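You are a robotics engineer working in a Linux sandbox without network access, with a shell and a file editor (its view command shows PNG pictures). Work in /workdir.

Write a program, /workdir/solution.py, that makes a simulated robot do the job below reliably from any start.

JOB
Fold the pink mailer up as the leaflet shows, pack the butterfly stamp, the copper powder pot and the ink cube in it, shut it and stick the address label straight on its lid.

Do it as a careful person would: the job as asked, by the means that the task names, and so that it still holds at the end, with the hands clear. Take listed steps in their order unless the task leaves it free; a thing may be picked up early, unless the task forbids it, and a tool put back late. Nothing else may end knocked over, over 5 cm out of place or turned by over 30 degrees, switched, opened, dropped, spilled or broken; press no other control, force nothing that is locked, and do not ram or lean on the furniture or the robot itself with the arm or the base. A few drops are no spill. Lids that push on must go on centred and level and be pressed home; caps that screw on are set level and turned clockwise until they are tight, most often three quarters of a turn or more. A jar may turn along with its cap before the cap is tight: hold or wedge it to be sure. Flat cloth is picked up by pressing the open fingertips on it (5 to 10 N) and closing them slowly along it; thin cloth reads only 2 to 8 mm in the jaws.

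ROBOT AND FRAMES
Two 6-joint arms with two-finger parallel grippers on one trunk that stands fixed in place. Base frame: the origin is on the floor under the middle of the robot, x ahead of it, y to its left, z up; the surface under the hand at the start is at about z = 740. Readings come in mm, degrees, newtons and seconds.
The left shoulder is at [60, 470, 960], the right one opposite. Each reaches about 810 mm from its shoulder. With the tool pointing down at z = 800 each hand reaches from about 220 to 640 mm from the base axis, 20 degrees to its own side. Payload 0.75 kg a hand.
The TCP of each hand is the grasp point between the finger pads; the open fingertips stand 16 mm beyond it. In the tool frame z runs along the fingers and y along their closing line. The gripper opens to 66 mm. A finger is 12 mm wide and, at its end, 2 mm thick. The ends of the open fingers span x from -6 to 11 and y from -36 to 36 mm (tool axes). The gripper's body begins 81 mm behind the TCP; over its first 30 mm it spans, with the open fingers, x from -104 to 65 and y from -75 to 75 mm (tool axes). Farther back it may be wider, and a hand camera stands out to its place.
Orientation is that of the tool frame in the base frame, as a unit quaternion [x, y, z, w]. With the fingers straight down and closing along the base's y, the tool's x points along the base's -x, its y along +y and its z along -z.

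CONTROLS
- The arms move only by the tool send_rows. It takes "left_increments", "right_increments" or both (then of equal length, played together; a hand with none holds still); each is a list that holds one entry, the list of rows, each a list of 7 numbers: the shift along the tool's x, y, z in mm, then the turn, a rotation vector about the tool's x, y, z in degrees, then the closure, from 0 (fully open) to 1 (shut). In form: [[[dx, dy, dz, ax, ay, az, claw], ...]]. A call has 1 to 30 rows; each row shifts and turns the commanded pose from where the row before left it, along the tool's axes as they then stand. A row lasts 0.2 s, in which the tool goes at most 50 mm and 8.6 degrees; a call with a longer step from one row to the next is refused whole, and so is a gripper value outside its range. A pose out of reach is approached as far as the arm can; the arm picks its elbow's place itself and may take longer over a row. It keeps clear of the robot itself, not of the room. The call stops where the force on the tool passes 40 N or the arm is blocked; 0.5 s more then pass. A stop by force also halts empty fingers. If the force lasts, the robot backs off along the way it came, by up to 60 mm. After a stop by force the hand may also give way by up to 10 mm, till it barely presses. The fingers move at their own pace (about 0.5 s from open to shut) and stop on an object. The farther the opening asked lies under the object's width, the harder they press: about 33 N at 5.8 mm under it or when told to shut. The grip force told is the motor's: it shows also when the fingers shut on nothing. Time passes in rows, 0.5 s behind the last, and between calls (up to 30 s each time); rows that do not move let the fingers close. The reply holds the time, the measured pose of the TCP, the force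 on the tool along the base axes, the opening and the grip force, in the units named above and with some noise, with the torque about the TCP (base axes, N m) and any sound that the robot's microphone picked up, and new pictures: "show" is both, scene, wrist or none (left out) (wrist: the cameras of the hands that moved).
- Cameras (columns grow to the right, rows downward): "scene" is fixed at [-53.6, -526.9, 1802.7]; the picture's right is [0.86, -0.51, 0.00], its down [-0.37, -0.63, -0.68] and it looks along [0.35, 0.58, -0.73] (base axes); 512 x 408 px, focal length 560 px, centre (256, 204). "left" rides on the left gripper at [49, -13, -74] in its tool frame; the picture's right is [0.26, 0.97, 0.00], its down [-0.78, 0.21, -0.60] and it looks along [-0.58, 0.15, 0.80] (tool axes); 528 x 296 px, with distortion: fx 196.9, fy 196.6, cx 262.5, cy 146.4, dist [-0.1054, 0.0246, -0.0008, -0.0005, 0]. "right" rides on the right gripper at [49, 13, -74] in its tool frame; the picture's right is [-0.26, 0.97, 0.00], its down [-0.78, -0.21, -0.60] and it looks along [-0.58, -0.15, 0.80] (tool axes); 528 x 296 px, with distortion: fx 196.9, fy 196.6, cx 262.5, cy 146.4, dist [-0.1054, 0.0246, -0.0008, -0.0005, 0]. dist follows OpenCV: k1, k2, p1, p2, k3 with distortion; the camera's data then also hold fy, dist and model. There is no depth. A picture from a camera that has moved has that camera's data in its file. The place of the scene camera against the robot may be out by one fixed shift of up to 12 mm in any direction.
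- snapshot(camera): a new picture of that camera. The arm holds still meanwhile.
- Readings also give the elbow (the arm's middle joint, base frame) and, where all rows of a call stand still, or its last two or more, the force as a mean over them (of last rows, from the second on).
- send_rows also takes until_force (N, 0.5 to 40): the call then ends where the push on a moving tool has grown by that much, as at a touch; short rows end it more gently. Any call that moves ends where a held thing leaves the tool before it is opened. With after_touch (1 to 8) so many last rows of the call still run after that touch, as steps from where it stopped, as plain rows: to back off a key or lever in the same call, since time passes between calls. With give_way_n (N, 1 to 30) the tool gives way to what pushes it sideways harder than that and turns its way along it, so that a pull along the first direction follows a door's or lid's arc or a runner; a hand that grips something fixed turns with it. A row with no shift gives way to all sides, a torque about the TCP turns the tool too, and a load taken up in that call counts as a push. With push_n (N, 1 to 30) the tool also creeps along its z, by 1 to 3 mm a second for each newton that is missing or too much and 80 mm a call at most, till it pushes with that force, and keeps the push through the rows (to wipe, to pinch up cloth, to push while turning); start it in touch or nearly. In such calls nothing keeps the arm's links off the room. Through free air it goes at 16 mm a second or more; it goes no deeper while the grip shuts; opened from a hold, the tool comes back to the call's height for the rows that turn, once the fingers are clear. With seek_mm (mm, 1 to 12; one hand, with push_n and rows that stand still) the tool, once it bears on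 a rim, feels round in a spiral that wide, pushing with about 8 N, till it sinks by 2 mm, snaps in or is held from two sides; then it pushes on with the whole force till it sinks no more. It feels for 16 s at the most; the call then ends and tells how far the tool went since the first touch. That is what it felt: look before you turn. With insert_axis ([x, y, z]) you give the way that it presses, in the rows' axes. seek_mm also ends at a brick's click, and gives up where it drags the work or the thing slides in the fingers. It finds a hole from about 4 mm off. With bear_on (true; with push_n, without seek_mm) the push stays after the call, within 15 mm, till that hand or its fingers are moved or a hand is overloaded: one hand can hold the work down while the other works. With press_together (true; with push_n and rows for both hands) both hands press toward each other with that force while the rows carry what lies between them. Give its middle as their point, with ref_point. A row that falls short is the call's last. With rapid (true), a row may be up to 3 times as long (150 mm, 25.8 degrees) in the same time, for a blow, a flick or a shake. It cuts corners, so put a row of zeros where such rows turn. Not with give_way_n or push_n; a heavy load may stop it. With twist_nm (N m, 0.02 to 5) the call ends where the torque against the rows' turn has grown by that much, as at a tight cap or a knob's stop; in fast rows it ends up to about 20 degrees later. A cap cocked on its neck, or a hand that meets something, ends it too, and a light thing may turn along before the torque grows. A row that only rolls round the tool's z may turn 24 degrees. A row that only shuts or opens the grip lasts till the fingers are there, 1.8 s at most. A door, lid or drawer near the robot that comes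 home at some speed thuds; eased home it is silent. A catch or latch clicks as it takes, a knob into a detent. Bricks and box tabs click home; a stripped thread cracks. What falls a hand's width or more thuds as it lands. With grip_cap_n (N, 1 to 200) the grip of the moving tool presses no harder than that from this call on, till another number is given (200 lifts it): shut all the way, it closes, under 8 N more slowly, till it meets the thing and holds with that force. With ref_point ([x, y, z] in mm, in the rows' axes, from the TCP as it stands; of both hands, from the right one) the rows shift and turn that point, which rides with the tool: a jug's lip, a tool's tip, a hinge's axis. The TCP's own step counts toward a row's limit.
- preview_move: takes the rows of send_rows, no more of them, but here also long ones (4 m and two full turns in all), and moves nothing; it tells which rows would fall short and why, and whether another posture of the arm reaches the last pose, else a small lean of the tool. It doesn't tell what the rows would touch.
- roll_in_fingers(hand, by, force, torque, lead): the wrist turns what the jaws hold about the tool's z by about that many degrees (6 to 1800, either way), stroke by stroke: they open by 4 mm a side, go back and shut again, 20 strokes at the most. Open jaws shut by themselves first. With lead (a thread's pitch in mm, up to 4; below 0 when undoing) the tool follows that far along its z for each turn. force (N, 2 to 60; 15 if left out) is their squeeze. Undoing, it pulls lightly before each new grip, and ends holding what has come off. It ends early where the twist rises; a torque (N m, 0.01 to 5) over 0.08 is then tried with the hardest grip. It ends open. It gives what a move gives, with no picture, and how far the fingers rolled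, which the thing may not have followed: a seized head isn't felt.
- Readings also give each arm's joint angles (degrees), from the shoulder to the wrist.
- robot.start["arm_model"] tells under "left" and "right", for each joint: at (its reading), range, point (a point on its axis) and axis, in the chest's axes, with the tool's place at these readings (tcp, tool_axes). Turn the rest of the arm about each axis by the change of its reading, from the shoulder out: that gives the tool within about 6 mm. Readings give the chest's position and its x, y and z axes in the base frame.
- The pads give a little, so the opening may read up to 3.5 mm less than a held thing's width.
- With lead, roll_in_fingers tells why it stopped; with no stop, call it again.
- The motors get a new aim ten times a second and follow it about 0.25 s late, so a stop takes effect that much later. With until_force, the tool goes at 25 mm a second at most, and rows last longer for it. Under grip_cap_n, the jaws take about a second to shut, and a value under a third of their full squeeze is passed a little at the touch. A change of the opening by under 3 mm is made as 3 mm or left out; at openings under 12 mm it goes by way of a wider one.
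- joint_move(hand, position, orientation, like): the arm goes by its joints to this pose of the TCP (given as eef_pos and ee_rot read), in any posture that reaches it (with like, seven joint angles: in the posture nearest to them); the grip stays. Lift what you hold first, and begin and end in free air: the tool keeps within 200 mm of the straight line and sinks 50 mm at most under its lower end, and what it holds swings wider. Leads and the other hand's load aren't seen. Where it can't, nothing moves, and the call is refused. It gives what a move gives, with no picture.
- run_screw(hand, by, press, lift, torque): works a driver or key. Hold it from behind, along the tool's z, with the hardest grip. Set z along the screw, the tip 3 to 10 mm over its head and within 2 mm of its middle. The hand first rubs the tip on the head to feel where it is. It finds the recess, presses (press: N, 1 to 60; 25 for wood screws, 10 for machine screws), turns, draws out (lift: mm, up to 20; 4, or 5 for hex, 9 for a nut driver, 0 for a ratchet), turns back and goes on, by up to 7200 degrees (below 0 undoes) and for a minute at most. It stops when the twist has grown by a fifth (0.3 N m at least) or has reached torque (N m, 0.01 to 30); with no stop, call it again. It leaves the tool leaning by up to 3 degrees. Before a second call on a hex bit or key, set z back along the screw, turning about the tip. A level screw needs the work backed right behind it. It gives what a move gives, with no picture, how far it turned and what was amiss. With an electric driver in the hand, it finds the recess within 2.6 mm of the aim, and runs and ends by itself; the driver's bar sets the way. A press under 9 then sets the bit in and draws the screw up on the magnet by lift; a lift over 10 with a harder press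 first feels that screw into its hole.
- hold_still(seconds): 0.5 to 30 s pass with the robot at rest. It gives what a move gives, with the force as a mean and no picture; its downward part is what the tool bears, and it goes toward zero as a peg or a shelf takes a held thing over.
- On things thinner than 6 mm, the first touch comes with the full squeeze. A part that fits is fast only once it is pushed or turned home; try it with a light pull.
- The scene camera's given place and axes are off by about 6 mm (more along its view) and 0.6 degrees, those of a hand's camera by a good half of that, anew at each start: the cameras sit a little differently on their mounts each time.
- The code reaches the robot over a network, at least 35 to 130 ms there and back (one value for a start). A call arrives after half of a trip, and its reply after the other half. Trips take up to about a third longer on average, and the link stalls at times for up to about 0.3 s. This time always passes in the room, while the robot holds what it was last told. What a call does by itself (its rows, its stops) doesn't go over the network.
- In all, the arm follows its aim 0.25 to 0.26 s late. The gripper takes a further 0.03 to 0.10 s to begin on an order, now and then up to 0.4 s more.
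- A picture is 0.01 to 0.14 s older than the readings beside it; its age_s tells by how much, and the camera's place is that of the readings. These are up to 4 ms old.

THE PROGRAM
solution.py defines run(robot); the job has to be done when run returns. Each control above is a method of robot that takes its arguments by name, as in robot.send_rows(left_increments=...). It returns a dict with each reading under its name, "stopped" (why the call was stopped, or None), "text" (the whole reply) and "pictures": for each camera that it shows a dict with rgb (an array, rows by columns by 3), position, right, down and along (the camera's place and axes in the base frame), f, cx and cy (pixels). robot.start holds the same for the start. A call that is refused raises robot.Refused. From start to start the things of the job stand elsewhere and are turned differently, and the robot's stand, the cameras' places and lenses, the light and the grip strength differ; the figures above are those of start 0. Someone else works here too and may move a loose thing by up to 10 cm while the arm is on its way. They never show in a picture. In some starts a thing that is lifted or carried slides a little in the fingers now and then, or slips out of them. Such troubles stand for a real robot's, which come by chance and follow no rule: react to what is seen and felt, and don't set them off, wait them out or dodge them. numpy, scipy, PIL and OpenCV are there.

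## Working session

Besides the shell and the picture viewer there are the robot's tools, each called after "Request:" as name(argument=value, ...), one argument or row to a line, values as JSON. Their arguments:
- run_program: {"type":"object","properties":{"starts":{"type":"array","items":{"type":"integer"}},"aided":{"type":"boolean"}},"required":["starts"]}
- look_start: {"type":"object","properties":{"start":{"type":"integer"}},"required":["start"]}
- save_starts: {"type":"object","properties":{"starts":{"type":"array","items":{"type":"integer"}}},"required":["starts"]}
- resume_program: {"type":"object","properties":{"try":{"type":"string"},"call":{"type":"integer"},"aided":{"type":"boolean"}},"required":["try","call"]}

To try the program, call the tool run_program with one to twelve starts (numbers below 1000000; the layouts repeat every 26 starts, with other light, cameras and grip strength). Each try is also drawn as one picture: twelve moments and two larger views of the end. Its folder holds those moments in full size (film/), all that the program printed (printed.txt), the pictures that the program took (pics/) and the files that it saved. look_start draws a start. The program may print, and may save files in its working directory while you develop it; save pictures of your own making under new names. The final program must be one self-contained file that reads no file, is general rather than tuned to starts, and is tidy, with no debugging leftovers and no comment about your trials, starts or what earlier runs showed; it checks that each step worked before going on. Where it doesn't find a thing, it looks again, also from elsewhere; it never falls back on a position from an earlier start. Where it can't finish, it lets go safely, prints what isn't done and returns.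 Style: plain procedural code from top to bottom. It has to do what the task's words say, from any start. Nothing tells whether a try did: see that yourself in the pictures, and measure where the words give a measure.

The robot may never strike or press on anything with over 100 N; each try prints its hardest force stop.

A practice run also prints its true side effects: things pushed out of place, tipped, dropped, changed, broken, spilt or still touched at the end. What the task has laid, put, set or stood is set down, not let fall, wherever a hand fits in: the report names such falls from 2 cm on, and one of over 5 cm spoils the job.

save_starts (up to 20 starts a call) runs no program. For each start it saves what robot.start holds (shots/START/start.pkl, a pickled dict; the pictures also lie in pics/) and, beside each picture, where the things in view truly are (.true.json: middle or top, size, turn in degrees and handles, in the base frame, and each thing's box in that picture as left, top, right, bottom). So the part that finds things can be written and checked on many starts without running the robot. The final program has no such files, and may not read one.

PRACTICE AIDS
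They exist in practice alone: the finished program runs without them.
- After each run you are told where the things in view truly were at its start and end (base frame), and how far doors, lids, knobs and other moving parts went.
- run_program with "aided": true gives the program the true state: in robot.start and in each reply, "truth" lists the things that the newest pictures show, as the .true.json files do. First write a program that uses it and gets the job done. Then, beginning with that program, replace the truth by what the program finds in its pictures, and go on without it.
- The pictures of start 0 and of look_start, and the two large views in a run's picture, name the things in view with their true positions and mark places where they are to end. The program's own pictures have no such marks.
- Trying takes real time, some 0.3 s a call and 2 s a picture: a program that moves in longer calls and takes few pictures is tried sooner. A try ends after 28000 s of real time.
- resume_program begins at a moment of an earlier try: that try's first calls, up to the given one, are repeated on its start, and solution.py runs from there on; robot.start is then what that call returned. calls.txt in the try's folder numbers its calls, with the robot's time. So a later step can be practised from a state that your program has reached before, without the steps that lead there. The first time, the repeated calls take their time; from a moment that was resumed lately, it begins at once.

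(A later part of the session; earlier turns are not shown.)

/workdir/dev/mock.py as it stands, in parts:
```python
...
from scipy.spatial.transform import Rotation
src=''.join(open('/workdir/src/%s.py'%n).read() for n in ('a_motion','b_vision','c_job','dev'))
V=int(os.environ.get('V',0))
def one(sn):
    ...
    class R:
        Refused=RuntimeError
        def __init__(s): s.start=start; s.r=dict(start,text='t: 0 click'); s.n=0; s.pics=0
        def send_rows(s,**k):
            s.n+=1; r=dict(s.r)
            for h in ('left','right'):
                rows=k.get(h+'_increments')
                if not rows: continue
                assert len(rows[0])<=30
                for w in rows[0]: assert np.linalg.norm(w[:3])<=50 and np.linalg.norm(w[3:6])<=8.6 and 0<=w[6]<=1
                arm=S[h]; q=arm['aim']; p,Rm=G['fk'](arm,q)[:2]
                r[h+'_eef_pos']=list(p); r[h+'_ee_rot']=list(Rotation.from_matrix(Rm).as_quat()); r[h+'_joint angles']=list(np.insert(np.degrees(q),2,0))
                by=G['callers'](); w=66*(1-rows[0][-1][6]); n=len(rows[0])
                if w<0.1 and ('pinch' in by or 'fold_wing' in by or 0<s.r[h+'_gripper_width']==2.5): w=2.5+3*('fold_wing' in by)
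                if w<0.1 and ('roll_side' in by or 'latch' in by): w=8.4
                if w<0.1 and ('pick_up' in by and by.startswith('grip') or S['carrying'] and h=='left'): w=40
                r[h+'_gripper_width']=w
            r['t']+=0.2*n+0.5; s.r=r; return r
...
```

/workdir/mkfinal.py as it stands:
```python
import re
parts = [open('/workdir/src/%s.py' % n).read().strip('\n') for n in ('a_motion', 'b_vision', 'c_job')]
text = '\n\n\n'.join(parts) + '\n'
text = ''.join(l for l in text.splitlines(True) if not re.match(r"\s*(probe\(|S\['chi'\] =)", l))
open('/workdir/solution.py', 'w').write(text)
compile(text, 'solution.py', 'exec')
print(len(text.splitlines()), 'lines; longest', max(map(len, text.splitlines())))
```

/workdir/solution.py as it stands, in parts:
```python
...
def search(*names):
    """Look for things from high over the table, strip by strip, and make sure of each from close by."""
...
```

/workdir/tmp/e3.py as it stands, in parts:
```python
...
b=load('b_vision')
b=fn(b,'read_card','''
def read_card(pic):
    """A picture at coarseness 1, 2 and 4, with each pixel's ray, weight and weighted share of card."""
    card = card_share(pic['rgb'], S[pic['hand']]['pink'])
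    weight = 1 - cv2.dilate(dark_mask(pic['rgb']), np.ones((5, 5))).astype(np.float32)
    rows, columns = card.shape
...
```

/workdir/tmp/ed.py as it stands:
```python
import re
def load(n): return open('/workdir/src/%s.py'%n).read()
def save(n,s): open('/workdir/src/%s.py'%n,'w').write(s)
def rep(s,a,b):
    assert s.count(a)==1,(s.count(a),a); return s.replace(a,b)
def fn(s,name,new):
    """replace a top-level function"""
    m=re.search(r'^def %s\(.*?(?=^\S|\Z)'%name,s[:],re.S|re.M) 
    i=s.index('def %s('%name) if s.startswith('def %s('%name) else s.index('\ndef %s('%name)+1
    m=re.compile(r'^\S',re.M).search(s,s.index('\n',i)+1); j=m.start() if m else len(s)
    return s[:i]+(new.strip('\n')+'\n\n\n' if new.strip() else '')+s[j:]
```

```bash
s = rep(s, "    pin(o, 0, -29, sideways(o, 28), h + ' ear')\n", "    pin(o, 0, -29, sideways(o, 28), name)\n")
s = rep(s, '''    return S['fold']['front'] > 77 and abs(wrap(S['place'][2] + 90)) < 4 and np.linalg.norm(best_place('right side')[0]) < 20
''', '''    return S['fold']['front'] > 77 and in_place('right side', 4, 20)
''')
s = rep(s, "    if abs(whole) < 5 and np.linalg.norm(best_place('left back ear')[0]) < 30:\n        return True\n", "")
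s = rep(s, "    look()\n    yaw = S['place'][2]\n", "    look()\n    if in_place('left back ear', 5, 30):\n        return True\n    yaw = S['place'][2]\n")
s = rep(s, "            if abs(wrap(S['place'][2] + 90)) < 7 and np.linalg.norm(best_place('tray')[0]) < 16:\n", "            if in_place('tray', 7, 16):\n")
s = rep(s, "def make_room(h, stage):\n", '''def in_place(stage, angle, distance):
    """Whether the mailer lies square and at the place for a stage, within an angle and a distance."""
    return abs(wrap(S['place'][2] + 90)) < angle and np.linalg.norm(best_place(stage)[0]) < distance


def make_room(h, stage):
''')
s = rep(s, "Have the other hand hold the mailer while this one works on its side: by the back ear, or by the finished side.",
 "Have the other hand hold the mailer for the work on this one's side: by the back ear, or by the finished side.")
s = rep(s, "def side_creases(h):\n", 'def side_creases(h):\n    """The three creases of a side wall."""\n')
s = rep(s, "def rolled(h):\n", 'def rolled(h):\n    """Whether a side stands, with its inner wall down in the tray."""\n')
s = rep(s, '''        return side_key(h, 88.2 + radius * cos(angle), 1.4 + radius * sin(angle), np.interp(angle, (45, 88), (30, 15)), 66, 1)
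''', '''        u, z = 88.2 + radius * cos(angle), 1.4 + radius * sin(angle)
        return side_key(h, u, z, np.interp(angle, (45, 88), (30, 15)), 66, 1)
''')
s = rep(s, '''    glide(h, [about_top(90, 43), about_top(55, 42)] + [side_key(h, u, z, 15, 50, 1) for u, z in ((90, 92), (135, 90), (150, 120))], 8)
''', '''    glide(h, [about_top(90, 43), about_top(55, 42)]
          + [side_key(h, u, z, 15, 50, 1) for u, z in ((90, 92), (135, 90), (150, 120))], 8)
''')
s = rep(s, '''        glide(h, [side_key(h, 88.2 + 76 * cos(a), 1.4 + 76 * sin(a), 15, min(a - 40, 50)) for a in np.linspace(55, 108, 6)]
              + [side_key(h, 57, 60, 15, 50)])
''', '''        keys = [side_key(h, 88.2 + 76 * cos(a), 1.4 + 76 * sin(a), 15, min(a - 40, 50))
                for a in np.linspace(55, 108, 6)]
        glide(h, keys + [side_key(h, 57, 60, 15, 50)])
''')
s = rep(s, '''        glide(h, [side_key(h, u, z + tilt / 4, tilt, width) for u, tilt, width in ((62, 0, 29), (71, 0.8 * rock, 17), (78, rock, 6), (80, 0, 0))], 2, 2)
''', '''        glide(h, [side_key(h, u, z + tilt / 4, tilt, width)
                  for u, tilt, width in ((62, 0, 29), (71, 0.8 * rock, 17), (78, rock, 6), (80, 0, 0))], 2, 2)
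''')
s = rep(s, '''    lock(dict.fromkeys(side_creases(h), 90) | {'base': 0, 'front': 88.5, 'back': 88.5, h + ' front ear': 88, h + ' back ear': 88})
''', '''    lock(dict.fromkeys(side_creases(h), 90))
    lock({'base': 0, 'front': 88.5, 'back': 88.5, h + ' front ear': 88, h + ' back ear': 88})
''')
s = rep(s, '''        room = np.minimum(room, np.maximum(du - half - 8 * (dv < 14), dv - half))  # the fingers stand on either side in u
''', '''        fingers = 8 * (dv < 14)  # they stand on either side in u
        room = np.minimum(room, np.maximum(du - half - fingers, dv - half))
''')
s = rep(s, "Have a hand hold the upright lid: the left one from over its unfolded wing, the right one by the folded tuck flap.",
 "Have a hand hold the upright lid: the left one from over its flat wing, the right one by the bent tuck flap.")
s = rep(s, '''    glide(h, [on_flap(48, 55, (0, -2)), on_flap(55, 64, (1, -3)), on_flap(56, 80, (4, -3)), on_both(55, 98, 32, (7, -2)),
              on_both(55, 109, 31, (9, -2)), on_both(65, 108, 30, (9, -3)), on_both(76, 106, 25, (9, -4))], 4)
''', '''    glide(h, [on_flap(48, 55, (0, -2)), on_flap(55, 64, (1, -3)), on_flap(56, 80, (4, -3)),
              on_both(55, 98, 32, (7, -2)), on_both(55, 109, 31, (9, -2)), on_both(65, 108, 30, (9, -3)),
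              on_both(76, 106, 25, (9, -4))], 4)
''')
s = rep(s, '''    room = {tilt: hand_room(h, label_key(-62, -12, 40, tilt), [], np.outer(range(0, 91, 15), UP)).min() for tilt in range(30, 55, 3)}
''', '''    lifts = np.outer(range(0, 91, 15), UP)
    room = {tilt: hand_room(h, label_key(-62, -12, 40, tilt), [], lifts).min() for tilt in range(30, 55, 3)}
''')
s = rep(s, '''        p = at(LABEL_U + u, v, 56)
        glide(o, [key(aimed(o)[0], R), key(aimed(o)[0] + 10 * UP, R), key(p + 10 * UP, R), key(p, R), key(p, R, 0, 5)], 4)
''', '''        here, p = aimed(o)[0], at(LABEL_U + u, v, 56)
        glide(o, [key(here, R), key(here + 10 * UP, R), key(p + 10 * UP, R), key(p, R), key(p, R, 0, 5)], 4)
''')
s = fn(s, 'steps', '''def steps():
    """Each step in order: its name, how often to try it, the creases that it moves, its function and the arguments."""
    todo = [('find the blank', 4, [], survey),
            ('find the things to pack', 2, [], search, *ITEMS),
            ('find the label', 2, [], search, LABEL),
            ('clear a space for folding', 3, [], clear_space),
            ('turn the blank', 10, [], turn_blank),
            ('fold the left back ear', 3, ['left back ear'], fold_back_ear, 'left'),
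            ('fold the right back ear', 3, ['right back ear'], fold_back_ear, 'right'),
            ('fold the back wall', 4, ['back'], fold_back_wall),
            ('lift the front wall', 3, ['base', 'back', 'front'], start_front_wall),
            ('fold the front wall', 4, ['back', 'front', 'left front ear', 'right front ear'], fold_front_wall),
            ('fold the right front ear', 3, ['back', 'front', 'right front ear'], fold_front_ear, 'right'),
            ('fold the left front ear', 3, ['back', 'front', 'left front ear'], fold_front_ear, 'left'),
            ('set the mailer square', 4, ['base', 'back', 'front'], square_up)]
    for h, creases in (('right', side_creases('right') + ['back']), ('left', side_creases('left'))):
        todo += [('crease the %s side' % h, 3, creases, crease_side, h),
                 ('roll the %s side over' % h, 4, creases, roll_side, h),
                 ('latch the %s side' % h, 4, creases, latch_side, h)]
    todo += [('pack the ' + name, 4, [], pack, name) for name in ITEMS]
    return todo + [('fold the right wing', 3, ['lid'], fold_wing, 'right'),
                   ('fold the tuck flap', 3, ['lid', 'tuck'], fold_tuck_flap),
                   ('fold the left wing', 3, ['lid', 'tuck'], fold_wing, 'left'),
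                   ('shut the lid', 3, ['lid', 'tuck'], shut_lid),
                   ('take the label', 3, [], take_label),
                   ('stick the label on', 1, [], stick_label)]''')
s = rep(s, "def run(robot):\n", 'def run(robot):\n    """Do the job; where a step cannot be done, let go and tell what is left."""\n')
s = rep(s, "        except Failed as trouble:\n            print('The %s hand did not get clear", "        except (Failed, S['robot'].Refused) as trouble:\n            print('The %s hand did not get clear")
save('c_job', s)
s = load('a_motion')
s = rep(s, "STAGES = ('left', 'right', 'back', 'front', 'right ear', 'left ear', 'right side', 'left side', 'tray')",
 "# the stages of the work, each with its own best place for the mailer\nSTAGES = ('left back ear', 'right back ear', 'back', 'front', 'right front ear', 'left front ear', 'right side',\n          'left side', 'tray')")
save('a_motion', s)
EOF
cd tmp && python3 e_tidy1.py && cd .. && python3 mkfinal.py && awk 'length>120{print FNR": "$0}' solution.py; sed -n 80,100p dev/mock.py
```

```text
2086 lines; longest 121
1145:     """For each shift of a key, the least of the arm's spare reach, the wrist's bend and the gaps to stand and things."""
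    G['make_room']=make_room
    att=G['attempt']
    def attempt(what,act,*a,tries):
        def named(*b): return act(*b)
        return att(what,act,*a,tries=tries)
    G['MOCK']=True
    def callers():
        f,names=sys._getframe(1),[]
        while f:
            names.append('%s:%d'%(f.f_code.co_name,f.f_lineno) if f.f_back and f.f_back.f_code.co_name=='counted' else f.f_code.co_name); f=f.f_back
        return '<'.join(n for n in names[:names.index('counted')] if n not in ('take','play','send','g','checked','send_rows','<dictcomp>')) if 'counted' in names else ''
    G['callers']=callers
    rb=R(); G['print']=lambda *a: out.append('\n   !! '+' '.join(map(str,a))[:150]) if not a[0].startswith(('ended','FAILED step 27')) else None
    G['run'](rb)
    print('%2d'%sn,' '.join(out),'calls',rb.n,'t',round(rb.r['t']))
    if seenbad: print('     ',', '.join('%s %s %s %d'%(*k,v) for k,v in seenbad.items()))
os.chdir('/workdir/tmp')
for a in sys.argv[1:]: one(int(a))
```

```bash
cd /workdir && python3 - <<'EOF'
import sys; sys.path.insert(0,'tmp')
from ed import *
s=load('c_job')
s=rep(s,"For each shift of a key, the least of the arm's spare reach, the wrist's bend and the gaps to stand and things.","For each shift of a key, the least of the spare reach, the wrist's bend and the gaps to stand and things.")
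save('c_job',s)
m=open('dev/mock.py').read()
if 'SRC' not in m:
    m=m.replace("open('/workdir/src/%s.py'%n)","open(os.environ.get('SRC','/workdir/src')+'/%s.py'%n)")
    m=m.replace("s.n=0; s.pics=0","s.n=0; s.pics=0; s.sum=0.0")
    m=m.replace("                assert len(rows[0])<=30\n","                assert len(rows[0])<=30; s.sum+=np.abs(rows[0]).sum()\n")
    m=m.replace("'t',round(rb.r['t']))","'t',round(rb.r['t']),'sum %.4f'%rb.sum)")
    open('dev/mock.py','w').write(m)
EOF
cat > tmp/veq.py <<'EOF'
import sys, pickle, cv2, numpy as np, copy
def mod(d):
    G={'__name__':'x'}; exec(compile(''.join(open(d+'/%s.py'%n).read()+'\n' for n in ('a_motion','b_vision','c_job')),d,'exec'),G); return G
A,B=mod('/workdir/tmp/src_079'),mod('/workdir/src')
assert np.array_equal(A['RIM'],B['RIM']) and A['PANELS']==B['PANELS'] and A['LOOKS']==B['LOOKS']
recs=[]
with open('/workdir/runs/%s/data.pkl'%sys.argv[1],'rb') as f:
    while True:
        try: recs.append(pickle.load(f))
        except EOFError: break
cnt={}
for r in recs:
    cnt[r['kind']]=cnt.get(r['kind'],0)+1
    if cnt[r['kind']]%6!=1: continue
    out=[]
    for G in (A,B):
        S=G['S']; S.clear(); S.update(copy.deepcopy(r['arms'])); S.update(place=r['place'].copy(),fold=dict(r['fold']),seen=dict(r['seen']),latched=list(r.get('latched',[])),creases=list(r.get('creases',[])))
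        pics=[dict(p,rgb=cv2.imdecode(p['png'],1)) for p in r['pics']]
        it=iter(pics); G['view']=lambda h: next(it)
        if r['kind']=='locate': ok=G['locate']([p['hand'] for p in pics]); out.append(np.r_[ok,S['place'],list(S['fold'].values())])
        if r['kind']=='match': o=G['match'](pics[0],r['name'],r['middle'],r['half']); out.append(np.r_[o])
        if r['kind']=='overview': S['place']=np.array([370.,0,-90]); ok=G['find_blank'](); out.append(np.r_[ok,S['place']])
        if r['kind']=='survey': ok=G['calibrate'](pics); out.append(np.r_[ok,S['place'],S['left']['zero'],S['right']['mount']])
    print(r['kind'],out[0][0].round(2),np.abs(out[0]-out[1]).max(),end='; ')
EOF
(SRC=/workdir/tmp/src_079 python3 dev/mock.py 3 7 12 > tmp/m_old.txt 2>&1 &  python3 dev/mock.py 3 7 12 > tmp/m_new.txt 2>&1; wait); cat tmp/m_old.txt; diff tmp/m_old.txt tmp/m_new.txt && echo SAME; python3 tmp/veq.py 078_start48
```

```text
 3 e90/0 c50/0 e90/0 c50/0 e90/0 c50/0 calls 463 t 1143 sum 66780.6471
      fold_front_ear l jump 2
 7 
   !! step 4 (turn the blank) took 6 tries B(315,-5|2) e90/0 c50/0 e90/0 c50/0 e90/0 c50/0 calls 505 t 1293 sum 76370.7613
      fold_back_wall r stand 2
12 e90/0 c70/0 e90/0 c50/0 e90/0 c50/0 calls 466 t 1163 sum 67975.0313
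SAME
overview 1.0 0.0; survey 1.0 0.0; match 0.5 0.0; match 0.41 0.0; match 0.76 0.0; locate 1.0 0.0; locate 1.0 0.0; locate 1.0 0.0; locate 1.0 0.0; locate 1.0 0.0; locate 1.0 0.0; locate 1.0 0.0; match 0.77 0.0; locate 1.0 0.0; locate 1.0 0.0; match 0.79 0.0; 
```

```bash
cd /workdir && python3 mkfinal.py && cat > tmp/lint.py <<'EOF'
import ast, builtins, symtable, re
src=open('/workdir/solution.py').read()
top=symtable.symtable(src,'s','exec')
defined={s.get_name() for s in top.get_symbols() if s.is_assigned() or s.is_imported() or s.is_namespace()}
used=set()
def walk(t):
    for s in t.get_symbols():
        if s.is_referenced() and (s.is_global() or t is top): used.add(s.get_name())
    if t.get_type()=='function':
        free=set()
        def fr(c):
            for k in c.get_children(): free.update(k.get_frees()); fr(k)
        fr(t)
        for s in t.get_symbols():
            if s.is_local() and not s.is_referenced() and s.get_name() not in free and s.get_name() not in ('_','.0'): print('unused local',t.get_name(),s.get_name())
    for c in t.get_children(): walk(c)
walk(top)
print('undefined',sorted(n for n in used-defined if not hasattr(builtins,n)))
print('unused',sorted(defined-used))
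names=[n.name for n in ast.parse(src).body if isinstance(n,ast.FunctionDef)]
print('dups',[n for n in set(names) if names.count(n)>1])
print('keys',sorted(set(re.findall(r"S\['(\w+)'\]",src))))
print([l for l in src.splitlines() if re.search(r'\b(open\(|pickle|truth|probe|start \d|trial)',l)])
print('blank runs',len(re.findall(r'\n\n\n\n',src)),'tight defs',re.findall(r'[^\n]\n\ndef (\w+)',src))
EOF
python3 tmp/lint.py; grep -n "S\['reply'\]" solution.py; grep -n -B3 -A2 "^# ------" solution.py | grep -v "^--" | grep "# ---"
```

```text
2086 lines; longest 120
unused local hand_balls width
unused local hand_balls finger
unused local rows_to claw
unused local travel width
unused local panel_masks mask
unused local read_card weight
unused local read_card D
unused local unlike blur
unused local unlike frames
unused local confirmed frames
unused local confirmed drawn
unused local believed creases
unused local scan i
unused local ring radius
unused local best_shift names
unused local make_room R
unused local turn_ear press
unused local turn_ear p
unused local turn_ear hinge
unused local turn_ear lead
unused local others name
unused local turn_blank rows
unused local crease_side about_foot
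unused local roll_side z
unused local take_label lifts
undefined []
unused ['panel_edge', 'panel_masks', 'run']
dups []
keys ['carrying', 'clicked', 'creases', 'ear', 'far', 'fold', 'goals', 'heel', 'latched', 'left', 'near', 'packed', 'place', 'reply', 'robot', 'seen']
[]
blank runs 0 tight defs ['rotv', 'take', 'edge_points', 'view', 'read_card', 'pink_edge', 'patch', 'at', 'needs', 'park', 'survey', 'fold_back_ear', 'place_tray', 'label_key', 'steps']
176:    S['reply'] = reply
51:# ---------------------------------------------------------------- geometry and kinematics
172:# ---------------------------------------------------------------- moving the soft arms
461:# ---------------------------------------------------------------- the shape of the mailer
554:# ---------------------------------------------------------------- cameras and colours
645:# ---------------------------------------------------------------- finding the mailer
780:# ---------------------------------------------------------------- calibrating on the flat blank
850:# ---------------------------------------------------------------- finding the other things
951:# ---------------------------------------------------------------- poses about the mailer
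1094:# ---------------------------------------------------------------- room to work
1196:# ---------------------------------------------------------------- looking and holding
1356:# ---------------------------------------------------------------- getting ready
1569:# ---------------------------------------------------------------- folding the tray
1840:# ---------------------------------------------------------------- packing and shutting
1994:# ---------------------------------------------------------------- the label
2044:# ---------------------------------------------------------------- the job
```

```bash
cd /workdir && sed -i "s/|S\\\\\['chi'\\\\\] =)/|S\\\\['(chi|reply)'\\\\] =)/" mkfinal.py && cat mkfinal.py | grep re.match && python3 mkfinal.py && grep -c "reply'\]\|chi'" solution.py; sed -n 172,186p solution.py; cp solution.py tmp/solution_081.py
```

```text
text = ''.join(l for l in text.splitlines(True) if not re.match(r"\s*(probe\(|S\['(chi|reply)'\] =)", l))
2085 lines; longest 120
0
# ---------------------------------------------------------------- moving the soft arms

def take(reply):
    """Note what a reply tells."""
    S['clicked'] = S['clicked'] or 'click' in reply['text']
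    for h in HANDS:
        arm = S[h]
        arm['read'] = np.array(reply[h + '_eef_pos']), Rotation.from_quat(reply[h + '_ee_rot']).as_matrix()
        arm['q'] = ik(arm, *arm['read'], np.radians(np.array(reply[h + '_joint angles'])[JOINTS]))[0]
        arm['width'] = reply[h + '_gripper_width']
    return reply


def setup(robot):
    """Begin with the arms' models and readings, and nothing known of the things."""
```

Request:
run_program(
  starts=[1002,1003,1004,1005,1006,1007],
)

```text
start 1002: the program ran to its end; ended at 1345 s after 622 calls; force stops 0; side effects: none; picture: runs/081_start1002/film.png
truly, at the start (base frame, mm): pink mailer middle [333.0, -14.0, 741.0], turned -76.0 degrees; butterfly stamp middle [352.0, 253.0, 752.0], turned 50.0 degrees; pink mailer inside top [337.0, -13.0, 743.0], turned -76.0 degrees; copper powder pot middle [431.0, 247.0, 758.0], turned -67.0 degrees; ink cube middle [522.0, 238.0, 750.0], turned -45.0 degrees; address label middle [514.0, -321.0, 815.0], turned -128.0 degrees; pink mailer right outer wall middle [360.0, -126.0, 741.0], turned to -0.0 degrees (shut 90.0, open 0.0); pink mailer right front ear middle [284.0, -136.0, 741.0], turned to -0.0 degrees (shut 90.0, open 0.0); pink mailer right wall top middle [367.0, -155.0, 741.0], turned to -0.0 degrees (shut 90.0, open 0.0); pink mailer left inner wall middle [293.0, 155.0, 741.0], turned to -0.0 degrees (shut 90.0, open 0.0); pink mailer right inner wall middle [374.0, -183.0, 741.0], turned to -0.0 degrees (shut 90.0, open 0.0); pink mailer left wall top middle [299.0, 127.0, 741.0], turned to -0.0 degrees (shut 90.0, open 0.0); pink mailer right back ear middle [433.0, -100.0, 741.0], turned to 0.0 degrees (shut 90.0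, open 0.0); pink mailer left back ear middle [383.0, 108.0, 741.0], turned to 0.0 degrees (shut 90.0, open 0.0); pink mailer front wall middle [258.0, -32.0, 741.0], turned to 0.0 degrees (shut 90.0, open 0.0); pink mailer left outer wall middle [306.0, 98.0, 741.0], turned to -0.0 degrees (shut 90.0, open 0.0)
truly, at the end (base frame, mm): address label middle [400.0, -22.0, 794.0], turned -88.0 degrees; label feeder middle [544.0, -345.0, 777.0], turned -128.0 degrees; pink mailer left wall top middle [402.0, 87.0, 794.0], turned to 94.6 degrees (shut 90.0, open 0.0); pink mailer right wall top middle [407.0, -84.0, 795.0], turned to 90.0 degrees (shut 90.0, open 0.0); pink mailer left outer wall middle [402.0, 90.0, 768.0], turned to 89.5 degrees (shut 90.0, open 0.0); pink mailer right outer wall middle [407.0, -87.0, 768.0], turned to 89.5 degrees (shut 90.0, open 0.0); pink mailer left inner wall middle [402.0, 83.0, 768.0], turned to 84.6 degrees (shut 90.0, open 0.0); pink mailer left lid wing middle [403.0, 77.0, 773.0], turned to 93.6 degrees (shut 90.0, open 0.0); pink mailer right inner wall middle [407.0, -80.0, 769.0], turned to 89.2 degrees (shut 90.0, open 0.0); pink mailer right lid wing middle [408.0, -74.0, 773.0], turned to 94.6 degrees (shut 90.0, open 0.0); pink mailer lid middle [405.0, 1.0, 792.0], turned to 91.5 degrees (shut 90.0, open 0.0); pink mailer front wall middle [353.0, 0.0, 768.0], turned to 89.3 degrees (shut 90.0, open 0.0)
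truly, parts that move: pink mailer right outer wall turns from 90 (shut) to 0 (open) degrees: -0 at the start, -0 to 90.5 on the way, 89.5 at the end; pink mailer right front ear turns from 90 (shut) to 0 (open) degrees: -0 at the start, -63.1 to 170.7 on the way, 89.4 at the end; pink mailer right wall top turns from 90 (shut) to 0 (open) degrees: -0 at the start, -0 to 99.3 on the way, 90 at the end; pink mailer left inner wall turns from 90 (shut) to 0 (open) degrees: -0 at the start, -0 to 106.8 on the way, 84.6 at the end; pink mailer right inner wall turns from 90 (shut) to 0 (open) degrees: -0 at the start, -0 to 106.8 on the way, 89.2 at the end; pink mailer left wall top turns from 90 (shut) to 0 (open) degrees: -0 at the start, -0 to 99.6 on the way, 94.6 at the end; pink mailer right back ear turns from 90 (shut) to 0 (open) degrees: 0 at the start, 0 to 172 on the way, 89.4 at the end; pink mailer left back ear turns from 90 (shut) to 0 (open) degrees: 0 at the start, 0 to 172 on the way, 89.4 at the end

start 1003: the program ran to its end; ended at 1741 s after 750 calls; force stops 1, the hardest at 42 N; side effects: none; picture: runs/081_start1003/film.png
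truly, at the start (base frame, mm): pink mailer middle [421.0, 45.0, 741.0], turned 79.0 degrees; butterfly stamp middle [502.0, 407.0, 752.0], turned -88.0 degrees; pink mailer inside top [417.0, 45.0, 743.0], turned 79.0 degrees; copper powder pot middle [574.0, 299.0, 758.0], turned -32.0 degrees; ink cube middle [477.0, 340.0, 750.0], turned 164.0 degrees; address label middle [346.0, -294.0, 815.0], turned -66.0 degrees; pink mailer left back ear middle [326.0, -46.0, 741.0], turned to 0.0 degrees (shut 90.0, open 0.0); pink mailer left outer wall middle [399.0, -68.0, 741.0], turned to -0.0 degrees (shut 90.0, open 0.0); pink mailer left wall top middle [394.0, -98.0, 741.0], turned to -0.0 degrees (shut 90.0, open 0.0); pink mailer left inner wall middle [388.0, -126.0, 741.0], turned to 0.0 degrees (shut 90.0, open 0.0); pink mailer left lid wing middle [251.0, -20.0, 741.0], turned to 0.0 degrees (shut 90.0, open 0.0); pink mailer back wall middle [344.0, 60.0, 741.0], turned to -0.0 degrees (shut 90.0, open 0.0); pink mailer left front ear middle [476.0, -75.0, 741.0], turned to -0.0 degrees (shut 90.0, open 0.0); pink mailer lid middle [269.0, 74.0, 741.0], turned to -0.0 degrees (shut 90.0, open 0.0); pink mailer front wall middle [497.0, 30.0, 741.0], turned to 0.0 degrees (shut 90.0, open 0.0); pink mailer right inner wall middle [454.0, 215.0, 741.0], turned to -0.0 degrees (shut 90.0, open 0.0)
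truly, at the end (base frame, mm): address label middle [396.0, -15.0, 794.0], turned -88.0 degrees; label feeder middle [381.0, -279.0, 777.0], turned -66.0 degrees; pink mailer left wall top middle [397.0, 90.0, 795.0], turned to 87.7 degrees (shut 90.0, open 0.0); pink mailer right wall top middle [401.0, -80.0, 795.0], turned to 87.2 degrees (shut 90.0, open 0.0); pink mailer left outer wall middle [397.0, 94.0, 768.0], turned to 89.5 degrees (shut 90.0, open 0.0); pink mailer right inner wall middle [401.0, -76.0, 769.0], turned to 92.0 degrees (shut 90.0, open 0.0); pink mailer left lid wing middle [398.0, 81.0, 773.0], turned to 93.3 degrees (shut 90.0, open 0.0); pink mailer lid middle [399.0, 5.0, 792.0], turned to 91.5 degrees (shut 90.0, open 0.0); pink mailer front wall middle [347.0, 4.0, 768.0], turned to 89.3 degrees (shut 90.0, open 0.0)
truly, parts that move: pink mailer left back ear turns from 90 (shut) to 0 (open) degrees: 0 at the start, 0 to 172 on the way, 89.4 at the end; pink mailer left outer wall turns from 90 (shut) to 0 (open) degrees: -0 at the start, -0 to 90.5 on the way, 89.5 at the end; pink mailer left wall top turns from 90 (shut) to 0 (open) degrees: -0 at the start, -0 to 99.1 on the way, 87.7 at the end; pink mailer left inner wall turns from 90 (shut) to 0 (open) degrees: 0 at the start, 0 to 106.7 on the way, 91.5 at the end; pink mailer left lid wing turns from 90 (shut) to 0 (open) degrees: 0 at the start, 0 to 172 on the way, 93.3 at the end; pink mailer back wall turns from 90 (shut) to 0 (open) degrees: -0 at the start, -0 to 91.2 on the way, 91.2 at the end; pink mailer left front ear turns from 90 (shut) to 0 (open) degrees: -0 at the start, -75.7 to 160.7 on the way, 89.4 at the end; pink mailer lid turns from 90 (shut)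 to 0 (open) degrees: -0 at the start, -0.7 to 91.5 on the way, 91.5 at the end
Trouble while trying to roll the right side over: stopped in row 5 (left hand): the force on the tool passed its limit at 42 N (the readings are from after the stop); the commanded pose is now the measured one

start 1004: the program ran to its end; ended at 1654 s after 772 calls; force stops 0; side effects: none; picture: runs/081_start1004/film.png
truly, at the start (base frame, mm): pink mailer middle [285.0, -89.0, 741.0], turned -92.0 degrees; butterfly stamp middle [455.0, 141.0, 752.0], turned -155.0 degrees; pink mailer inside top [289.0, -89.0, 743.0], turned -92.0 degrees; copper powder pot middle [325.0, 283.0, 758.0], turned 96.0 degrees; ink cube middle [526.0, 239.0, 750.0], turned 178.0 degrees; address label middle [413.0, -360.0, 815.0], turned -123.0 degrees; pink mailer back wall middle [364.0, -92.0, 741.0], turned to -0.0 degrees (shut 90.0, open 0.0); pink mailer right back ear middle [359.0, -199.0, 741.0], turned to 0.0 degrees (shut 90.0, open 0.0); pink mailer left inner wall middle [291.0, 85.0, 741.0], turned to 0.0 degrees (shut 90.0, open 0.0); pink mailer right outer wall middle [282.0, -204.0, 741.0], turned to -0.0 degrees (shut 90.0, open 0.0); pink mailer left back ear middle [365.0, 16.0, 741.0], turned to 0.0 degrees (shut 90.0, open 0.0); pink mailer left wall top middle [290.0, 56.0, 741.0], turned to -0.0 degrees (shut 90.0, open 0.0); pink mailer lid middle [440.0, -94.0, 741.0], turned to -0.0 degrees (shut 90.0, open 0.0); pink mailer right wall top middle [281.0, -234.0, 741.0], turned to -0.0 degrees (shut 90.0, open 0.0); pink mailer right lid wing middle [438.0, -190.0, 741.0], turned to 0.0 degrees (shut 90.0, open 0.0); pink mailer front wall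 middle [208.0, -87.0, 741.0], turned to 0.0 degrees (shut 90.0, open 0.0)
truly, at the end (base frame, mm): pink mailer middle [405.0, 7.0, 741.0], turned -91.0 degrees; butterfly stamp middle [568.0, 149.0, 752.0], turned -170.0 degrees; pink mailer inside top [409.0, 7.0, 743.0], turned -91.0 degrees; copper powder pot middle [325.0, 283.0, 758.0], turned 96.0 degrees; ink cube middle [526.0, 239.0, 750.0], turned 178.0 degrees; address label middle [413.0, -360.0, 815.0], turned -123.0 degrees; pink mailer right lid wing middle [457.0, -90.0, 845.0], turned to -1.2 degrees (shut 90.0, open 0.0); pink mailer left lid wing middle [459.0, 102.0, 845.0], turned to 0.0 degrees (shut 90.0, open 0.0); pink mailer right wall top middle [404.0, -79.0, 794.0], turned to 93.1 degrees (shut 90.0, open 0.0); pink mailer left wall top middle [406.0, 92.0, 795.0], turned to 82.3 degrees (shut 90.0, open 0.0); pink mailer tuck flap middle [460.0, 6.0, 917.0], turned to -0.0 degrees (shut 90.0, open 0.0); pink mailer right outer wall middle [404.0, -82.0, 768.0], turned to 89.5 degrees (shut 90.0, open 0.0); pink mailer right inner wall middle [404.0, -75.0, 768.0], turned to 86.1 degrees (shut 90.0, open 0.0); pink mailer left outer wall middle [406.0, 95.0, 768.0], turned to 89.5 degrees (shut 90.0, open 0.0); pink mailer left inner wall middle [406.0, 88.0, 770.0], turned to 96.9 degrees (shut 90.0, open 0.0); pink mailer lid middle [458.0, 6.0, 844.0], turned to -0.5 degrees (shut 90.0, open 0.0)
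truly, parts that move: pink mailer back wall turns from 90 (shut) to 0 (open) degrees: -0 at the start, -0 to 89.3 on the way, 89.3 at the end; pink mailer right back ear turns from 90 (shut) to 0 (open) degrees: 0 at the start, 0 to 172 on the way, 89.4 at the end; pink mailer left inner wall turns from 90 (shut) to 0 (open) degrees: 0 at the start, 0 to 106.6 on the way, 96.9 at the end; pink mailer right outer wall turns from 90 (shut) to 0 (open) degrees: -0 at the start, -0 to 90.5 on the way, 89.5 at the end; pink mailer left back ear turns from 90 (shut) to 0 (open) degrees: 0 at the start, 0 to 172 on the way, 89.4 at the end; pink mailer left wall top turns from 90 (shut) to 0 (open) degrees: -0 at the start, -0 to 98.9 on the way, 82.3 at the end; pink mailer lid turns from 90 (shut) to 0 (open) degrees: -0 at the start, -1.3 to -0 on the way, -0.5 at the end; pink mailer right wall top turns from 90 (shut) to 0 (open) degrees: -0 at the start, -0 to 99.5 on the way, 93.1 at the end
Trouble while trying to pack the butterfly stamp: the butterfly stamp is not to be found on the table
Trouble while trying to pack the butterfly stamp: the butterfly stamp is not to be found on the table
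Trouble while trying to pack the butterfly stamp: the butterfly stamp is not to be found on the table
Trouble while trying to pack the butterfly stamp: the butterfly stamp is not to be found on the table
Stopped: could not pack the butterfly stamp. Not done: pack the butterfly stamp; pack the copper powder pot; pack the ink cube; fold the right wing; fold the tuck flap; fold the left wing; shut the lid; take the label; stick the label on.

start 1005: the program ran to its end; ended at 1394 s after 625 calls; force stops 0; side effects: none; picture: runs/081_start1005/film.png
truly, at the start (base frame, mm): pink mailer middle [403.0, 100.0, 741.0], turned -71.0 degrees; butterfly stamp middle [487.0, 354.0, 752.0], turned -22.0 degrees; pink mailer inside top [407.0, 102.0, 743.0], turned -71.0 degrees; copper powder pot middle [536.0, 500.0, 758.0], turned -21.0 degrees; ink cube middle [600.0, 365.0, 750.0], turned 102.0 degrees; address label middle [403.0, -245.0, 815.0], turned -74.0 degrees; pink mailer right front ear middle [366.0, -26.0, 741.0], turned to -0.0 degrees (shut 90.0, open 0.0); pink mailer right outer wall middle [441.0, -8.0, 741.0], turned to -0.0 degrees (shut 90.0, open 0.0); pink mailer right wall top middle [450.0, -37.0, 741.0], turned to -0.0 degrees (shut 90.0, open 0.0); pink mailer right inner wall middle [460.0, -64.0, 741.0], turned to -0.0 degrees (shut 90.0, open 0.0); pink mailer front wall middle [330.0, 75.0, 741.0], turned to 0.0 degrees (shut 90.0, open 0.0); pink mailer left inner wall middle [347.0, 265.0, 741.0], turned to -0.0 degrees (shut 90.0, open 0.0); label feeder middle [440.0, -234.0, 777.0], turned -74.0 degrees; pink mailer right back ear middle [511.0, 24.0, 741.0], turned to 0.0 degrees (shut 90.0, open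 0.0); pink mailer left wall top middle [356.0, 237.0, 741.0], turned to -0.0 degrees (shut 90.0, open 0.0); pink mailer left back ear middle [441.0, 227.0, 741.0], turned to 0.0 degrees (shut 90.0, open 0.0)
truly, at the end (base frame, mm): address label middle [411.0, -17.0, 794.0], turned -89.0 degrees; label feeder middle [440.0, -234.0, 777.0], turned -74.0 degrees; pink mailer right wall top middle [408.0, -80.0, 795.0], turned to 84.0 degrees (shut 90.0, open 0.0); pink mailer left wall top middle [408.0, 91.0, 795.0], turned to 85.2 degrees (shut 90.0, open 0.0); pink mailer right outer wall middle [408.0, -83.0, 768.0], turned to 89.5 degrees (shut 90.0, open 0.0); pink mailer left outer wall middle [408.0, 94.0, 768.0], turned to 89.5 degrees (shut 90.0, open 0.0); pink mailer right inner wall middle [408.0, -76.0, 770.0], turned to 95.2 degrees (shut 90.0, open 0.0); pink mailer left lid wing middle [409.0, 81.0, 773.0], turned to 93.4 degrees (shut 90.0, open 0.0); pink mailer lid middle [409.0, 5.0, 792.0], turned to 91.5 degrees (shut 90.0, open 0.0); pink mailer front wall middle [356.0, 6.0, 768.0], turned to 89.3 degrees (shut 90.0, open 0.0)
truly, parts that move: pink mailer right front ear turns from 90 (shut) to 0 (open) degrees: -0 at the start, -70.5 to 169.7 on the way, 89.4 at the end; pink mailer right outer wall turns from 90 (shut) to 0 (open) degrees: -0 at the start, -0 to 90.5 on the way, 89.5 at the end; pink mailer right wall top turns from 90 (shut) to 0 (open) degrees: -0 at the start, -0 to 99.2 on the way, 84 at the end; pink mailer right inner wall turns from 90 (shut) to 0 (open) degrees: -0 at the start, -0 to 107 on the way, 95.2 at the end; pink mailer front wall turns from 90 (shut) to 0 (open) degrees: 0 at the start, 0 to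 159 on the way, 89.3 at the end; pink mailer left inner wall turns from 90 (shut) to 0 (open) degrees: -0 at the start, -0 to 106.8 on the way, 94 at the end; pink mailer right back ear turns from 90 (shut) to 0 (open) degrees: 0 at the start, 0 to 172 on the way, 89.4 at the end; pink mailer left wall top turns from 90 (shut) to 0 (open) degrees: -0 at the start, -0 to 99.4 on the way, 85.2 at the end

start 1006: the program ran to its end; ended at 1427 s after 646 calls; force stops 0; side effects: none; picture: runs/081_start1006/film.png
truly, at the start (base frame, mm): pink mailer middle [341.0, 54.0, 741.0], turned -76.0 degrees; butterfly stamp middle [546.0, 306.0, 752.0], turned 96.0 degrees; pink mailer inside top [345.0, 55.0, 743.0], turned -76.0 degrees; copper powder pot middle [276.0, 349.0, 758.0], turned 39.0 degrees; ink cube middle [347.0, 440.0, 750.0], turned 133.0 degrees; address label middle [376.0, -312.0, 815.0], turned -88.0 degrees; pink mailer right outer wall middle [370.0, -57.0, 741.0], turned to -0.0 degrees (shut 90.0, open 0.0); pink mailer right wall top middle [377.0, -86.0, 741.0], turned to -0.0 degrees (shut 90.0, open 0.0); pink mailer right front ear middle [294.0, -69.0, 741.0], turned to -0.0 degrees (shut 90.0, open 0.0); pink mailer right inner wall middle [384.0, -114.0, 741.0], turned to -0.0 degrees (shut 90.0, open 0.0); pink mailer right back ear middle [442.0, -31.0, 741.0], turned to 0.0 degrees (shut 90.0, open 0.0); pink mailer front wall middle [266.0, 35.0, 741.0], turned to 0.0 degrees (shut 90.0, open 0.0); pink mailer back wall middle [417.0, 74.0, 741.0], turned to -0.0 degrees (shut 90.0, open 0.0); pink mailer left inner wall middle [298.0, 223.0, 741.0], turned to -0.0 degrees (shut 90.0, open 0.0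); pink mailer left lid wing middle [467.0, 186.0, 741.0], turned to 0.0 degrees (shut 90.0, open 0.0); pink mailer right lid wing middle [515.0, 0.0, 741.0], turned to 0.0 degrees (shut 90.0, open 0.0)
truly, at the end (base frame, mm): address label middle [388.0, -34.0, 794.0], turned -91.0 degrees; label feeder middle [415.0, -311.0, 777.0], turned -88.0 degrees; pink mailer right wall top middle [390.0, -93.0, 794.0], turned to 91.4 degrees (shut 90.0, open 0.0); pink mailer left wall top middle [395.0, 77.0, 794.0], turned to 94.8 degrees (shut 90.0, open 0.0); pink mailer right outer wall middle [390.0, -97.0, 768.0], turned to 89.5 degrees (shut 90.0, open 0.0); pink mailer right inner wall middle [390.0, -90.0, 769.0], turned to 87.8 degrees (shut 90.0, open 0.0); pink mailer left outer wall middle [395.0, 80.0, 768.0], turned to 89.5 degrees (shut 90.0, open 0.0); pink mailer left inner wall middle [395.0, 73.0, 768.0], turned to 84.4 degrees (shut 90.0, open 0.0); pink mailer left lid wing middle [395.0, 68.0, 773.0], turned to 92.9 degrees (shut 90.0, open 0.0); pink mailer lid middle [393.0, -8.0, 792.0], turned to 91.5 degrees (shut 90.0, open 0.0); pink mailer front wall middle [341.0, -7.0, 768.0], turned to 89.3 degrees (shut 90.0, open 0.0)
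truly, parts that move: pink mailer right outer wall turns from 90 (shut) to 0 (open) degrees: -0 at the start, -0 to 90.5 on the way, 89.5 at the end; pink mailer right wall top turns from 90 (shut) to 0 (open) degrees: -0 at the start, -0 to 99.2 on the way, 91.4 at the end; pink mailer right front ear turns from 90 (shut) to 0 (open) degrees: -0 at the start, -70.7 to 171.6 on the way, 89.4 at the end; pink mailer right inner wall turns from 90 (shut) to 0 (open) degrees: -0 at the start, -0 to 107.5 on the way, 87.8 at the end; pink mailer right back ear turns from 90 (shut) to 0 (open) degrees: 0 at the start, 0 to 172 on the way, 89.4 at the end; pink mailer front wall turns from 90 (shut) to 0 (open) degrees: 0 at the start, 0 to 158.2 on the way, 89.3 at the end; pink mailer back wall turns from 90 (shut) to 0 (open) degrees: -0 at the start, -0 to 91.3 on the way, 91.2 at the end; pink mailer left inner wall turns from 90 (shut) to 0 (open) degrees: -0 at the start, -0 to 107.4 on the way, 84.4 at the end

start 1007: the program ran to its end; ended at 1444 s after 639 calls; force stops 0; side effects: none; picture: runs/081_start1007/film.png
truly, at the start (base frame, mm): pink mailer middle [303.0, 123.0, 741.0], turned -113.0 degrees; butterfly stamp middle [346.0, 401.0, 752.0], turned 148.0 degrees; pink mailer inside top [307.0, 122.0, 743.0], turned -113.0 degrees; copper powder pot middle [551.0, 281.0, 758.0], turned -150.0 degrees; ink cube middle [292.0, 492.0, 750.0], turned 126.0 degrees; address label middle [429.0, -179.0, 815.0], turned -91.0 degrees; pink mailer right outer wall middle [259.0, 18.0, 741.0], turned to -0.0 degrees (shut 90.0, open 0.0); pink mailer right wall top middle [247.0, -10.0, 741.0], turned to -0.0 degrees (shut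 90.0, open 0.0); pink mailer right back ear middle [332.0, -5.0, 741.0], turned to 0.0 degrees (shut 90.0, open 0.0); pink mailer right inner wall middle [236.0, -37.0, 741.0], turned to -0.0 degrees (shut 90.0, open 0.0); pink mailer back wall middle [375.0, 93.0, 741.0], turned to -0.0 degrees (shut 90.0, open 0.0); pink mailer right lid wing middle [409.0, -25.0, 741.0], turned to 0.0 degrees (shut 90.0, open 0.0); pink mailer front wall middle [232.0, 154.0, 741.0], turned to 0.0 degrees (shut 90.0, open 0.0); pink mailer lid middle [446.0, 63.0, 741.0], turned to -0.0 degrees (shut 90.0, open 0.0); pink mailer left inner wall middle [371.0, 284.0, 741.0], turned to -0.0 degrees (shut 90.0, open 0.0); pink mailer left back ear middle [416.0, 192.0, 741.0], turned to 0.0 degrees (shut 90.0, open 0.0)
truly, at the end (base frame, mm): address label middle [397.0, 12.0, 794.0], turned -92.0 degrees; label feeder middle [468.0, -180.0, 777.0], turned -91.0 degrees; pink mailer left wall top middle [399.0, 120.0, 795.0], turned to 86.7 degrees (shut 90.0, open 0.0); pink mailer left outer wall middle [399.0, 124.0, 768.0], turned to 89.5 degrees (shut 90.0, open 0.0); pink mailer left inner wall middle [399.0, 117.0, 769.0], turned to 92.5 degrees (shut 90.0, open 0.0); pink mailer left lid wing middle [399.0, 111.0, 773.0], turned to 94.4 degrees (shut 90.0, open 0.0); pink mailer right wall top middle [395.0, -50.0, 795.0], turned to 86.7 degrees (shut 90.0, open 0.0); pink mailer right outer wall middle [395.0, -53.0, 768.0], turned to 89.5 degrees (shut 90.0, open 0.0); pink mailer lid middle [397.0, 35.0, 792.0], turned to 91.5 degrees (shut 90.0, open 0.0); pink mailer front wall middle [345.0, 36.0, 768.0], turned to 89.3 degrees (shut 90.0, open 0.0); pink mailer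 right inner wall middle [395.0, -46.0, 769.0], turned to 92.6 degrees (shut 90.0, open 0.0); pink mailer back wall middle [448.0, 34.0, 768.0], turned to 91.2 degrees (shut 90.0, open 0.0)
truly, parts that move: pink mailer right outer wall turns from 90 (shut) to 0 (open) degrees: -0 at the start, -0 to 90.5 on the way, 89.5 at the end; pink mailer right wall top turns from 90 (shut) to 0 (open) degrees: -0 at the start, -0 to 99.1 on the way, 86.7 at the end; pink mailer right back ear turns from 90 (shut) to 0 (open) degrees: 0 at the start, 0 to 172 on the way, 89.4 at the end; pink mailer right inner wall turns from 90 (shut) to 0 (open) degrees: -0 at the start, -0 to 105.7 on the way, 92.6 at the end; pink mailer back wall turns from 90 (shut) to 0 (open) degrees: -0 at the start, -0 to 91.3 on the way, 91.2 at the end; pink mailer right lid wing turns from 90 (shut) to 0 (open) degrees: 0 at the start, -3.3 to 172 on the way, 93.6 at the end; pink mailer front wall turns from 90 (shut) to 0 (open) degrees: 0 at the start, 0 to 157.5 on the way, 89.3 at the end; pink mailer lid turns from 90 (shut) to 0 (open) degrees: -0 at the start, -1.4 to 91.5 on the way, 91.5 at the end
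```

View /workdir/runs/081_start1004/film.png

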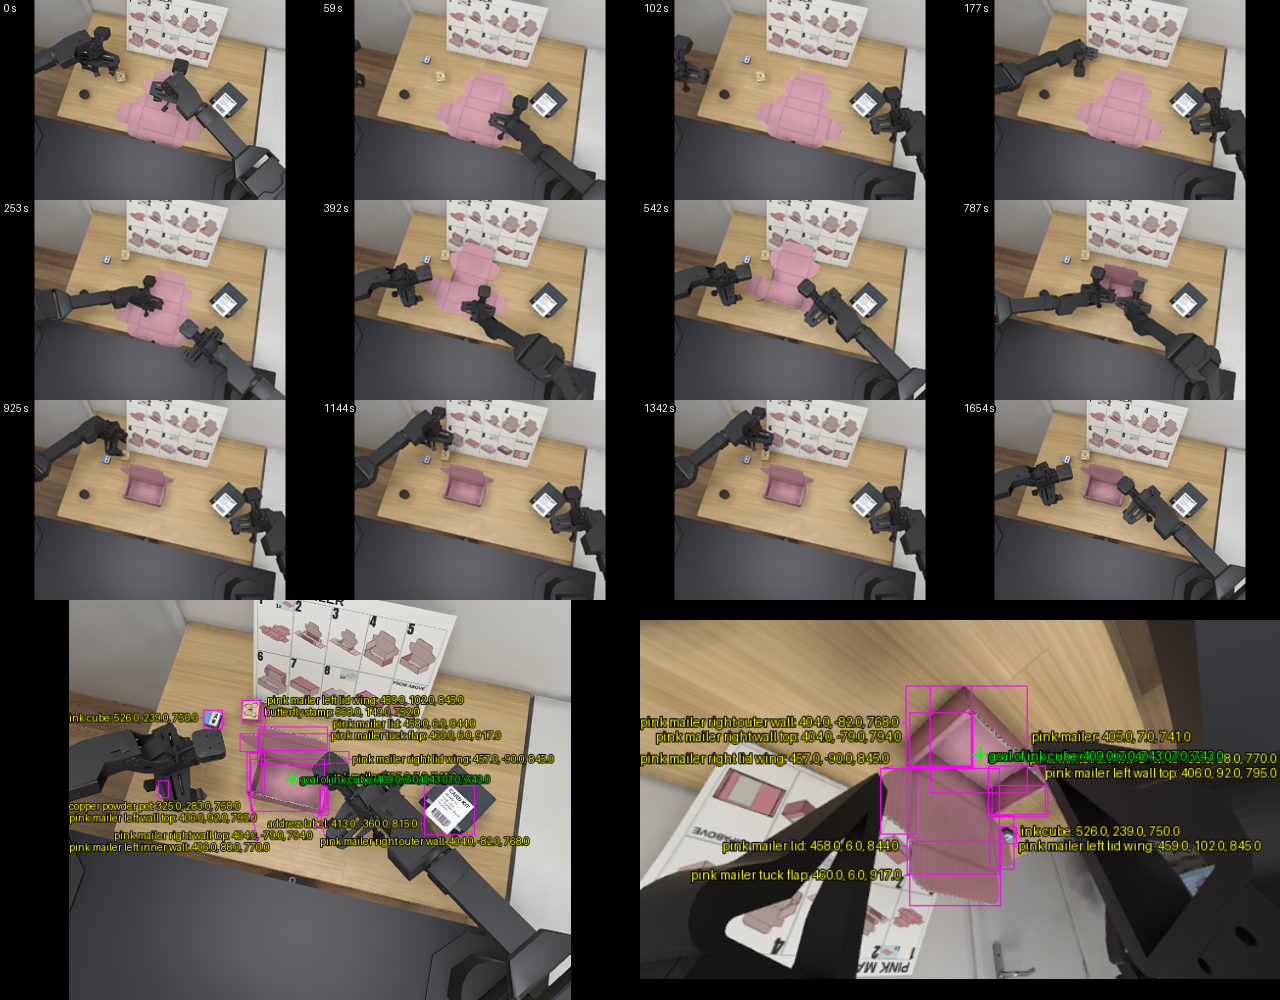

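```bash
cd /workdir/runs/081_start1004 && head -c 600 calls.txt; echo; ls pics | grep png | tr '\n' ' ' | sed 's/_left.png/L/g; s/_right.png/R/g'; echo; cat pics/$(ls pics | grep json | tail -1) | tr -d ' \n' | head -c 600; ls -d ../*start16 ../*start42
```

```text
1 3.0 s send_rows
2 5.9 s send_rows
3 8.9 s send_rows
4 11.8 s send_rows
5 11.9 s snapshot
6 11.9 s snapshot
7 19.9 s send_rows
8 22.8 s send_rows
9 26.8 s send_rows
10 26.9 s snapshot
11 30.0 s send_rows
12 30.1 s snapshot
13 34.6 s send_rows
14 34.7 s snapshot
15 37.9 s send_rows
16 38.0 s snapshot
17 43.6 s send_rows
18 45.7 s send_rows
19 45.8 s snapshot
20 48.3 s send_rows
21 48.4 s snapshot
22 50.7 s send_rows
23 55.5 s send_rows
24 58.9 s send_rows
25 58.9 s snapshot
26 62.1 s send_rows
27 62.1 s snapshot
28 67.7 s send_rows
29 68.4 s send_rows
30 68.5 s snapshot
31 72.0 s send_rows
32 
000L 000R 000_scene.png 007L 008R 014L 016L 019L 021L 025L 027L 033R 035R 039R 041R 045R 048R 056L 059L 061L 064L 067L 070L 077R 079R 082R 084R 091L 110L 115L 116R 124L 137L 147R 161R 173L 186L 197L 212L 213L 223R 241R 250R 265R 273R 275R 287R 295L 297L 308L 311L 312R 328L 329R 339R 355R 357R 383R 390L 391R 402L 417L 418L 443L 451L 452R 462L 466L 468L 470L 472L 480L 484L 486L 488L 490L 495L 499L 501L 504L 506L 512L 516L 518L 520L 522L 530L 534L 536L 538L 540L 545L 546R 547L 548R 558L 562L 564L 566L 568L 575L 579L 581L 583L 586L 592L 596L 598L 600L 602L 609L 613L 616L 618L 620L 627L 631L 633L 635L 637L 642L 643R 644L 645R 655L 659L 661L 663L 665L 672L 676L 678L 680L 683L 689L 693L 695L 697L 699L 706L 710L 712L 714L 716L 724L 728L 730L 732L 734L 739L 740R 741L 742R 751L 756L 758L 760L 762L 768L 772L 774L 776L 778L 784L 788L 790L 792L 795L 801L 805L 807L 809L 811L 818L 822L 824L 826L 828L 833L 834R 
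{"position":[281.0,-194.7,1013.9],"right":[-0.7405,0.6713,0.0335],"down":[0.441,0.4477,0.7779],"along":[0.5071,0.5908,-0.6275],"f":196.9,"cx":262.5,"cy":146.4,"fy":196.6,"dist":[-0.1054,0.0246,-0.0008,-0.0005,0],"model":"radial","age_s":0.021}../061_start16
../062_start16
../063_start16
../065_start16
../066_start16
../067_start16
../068_start16
../072_start16
../078_start42
```

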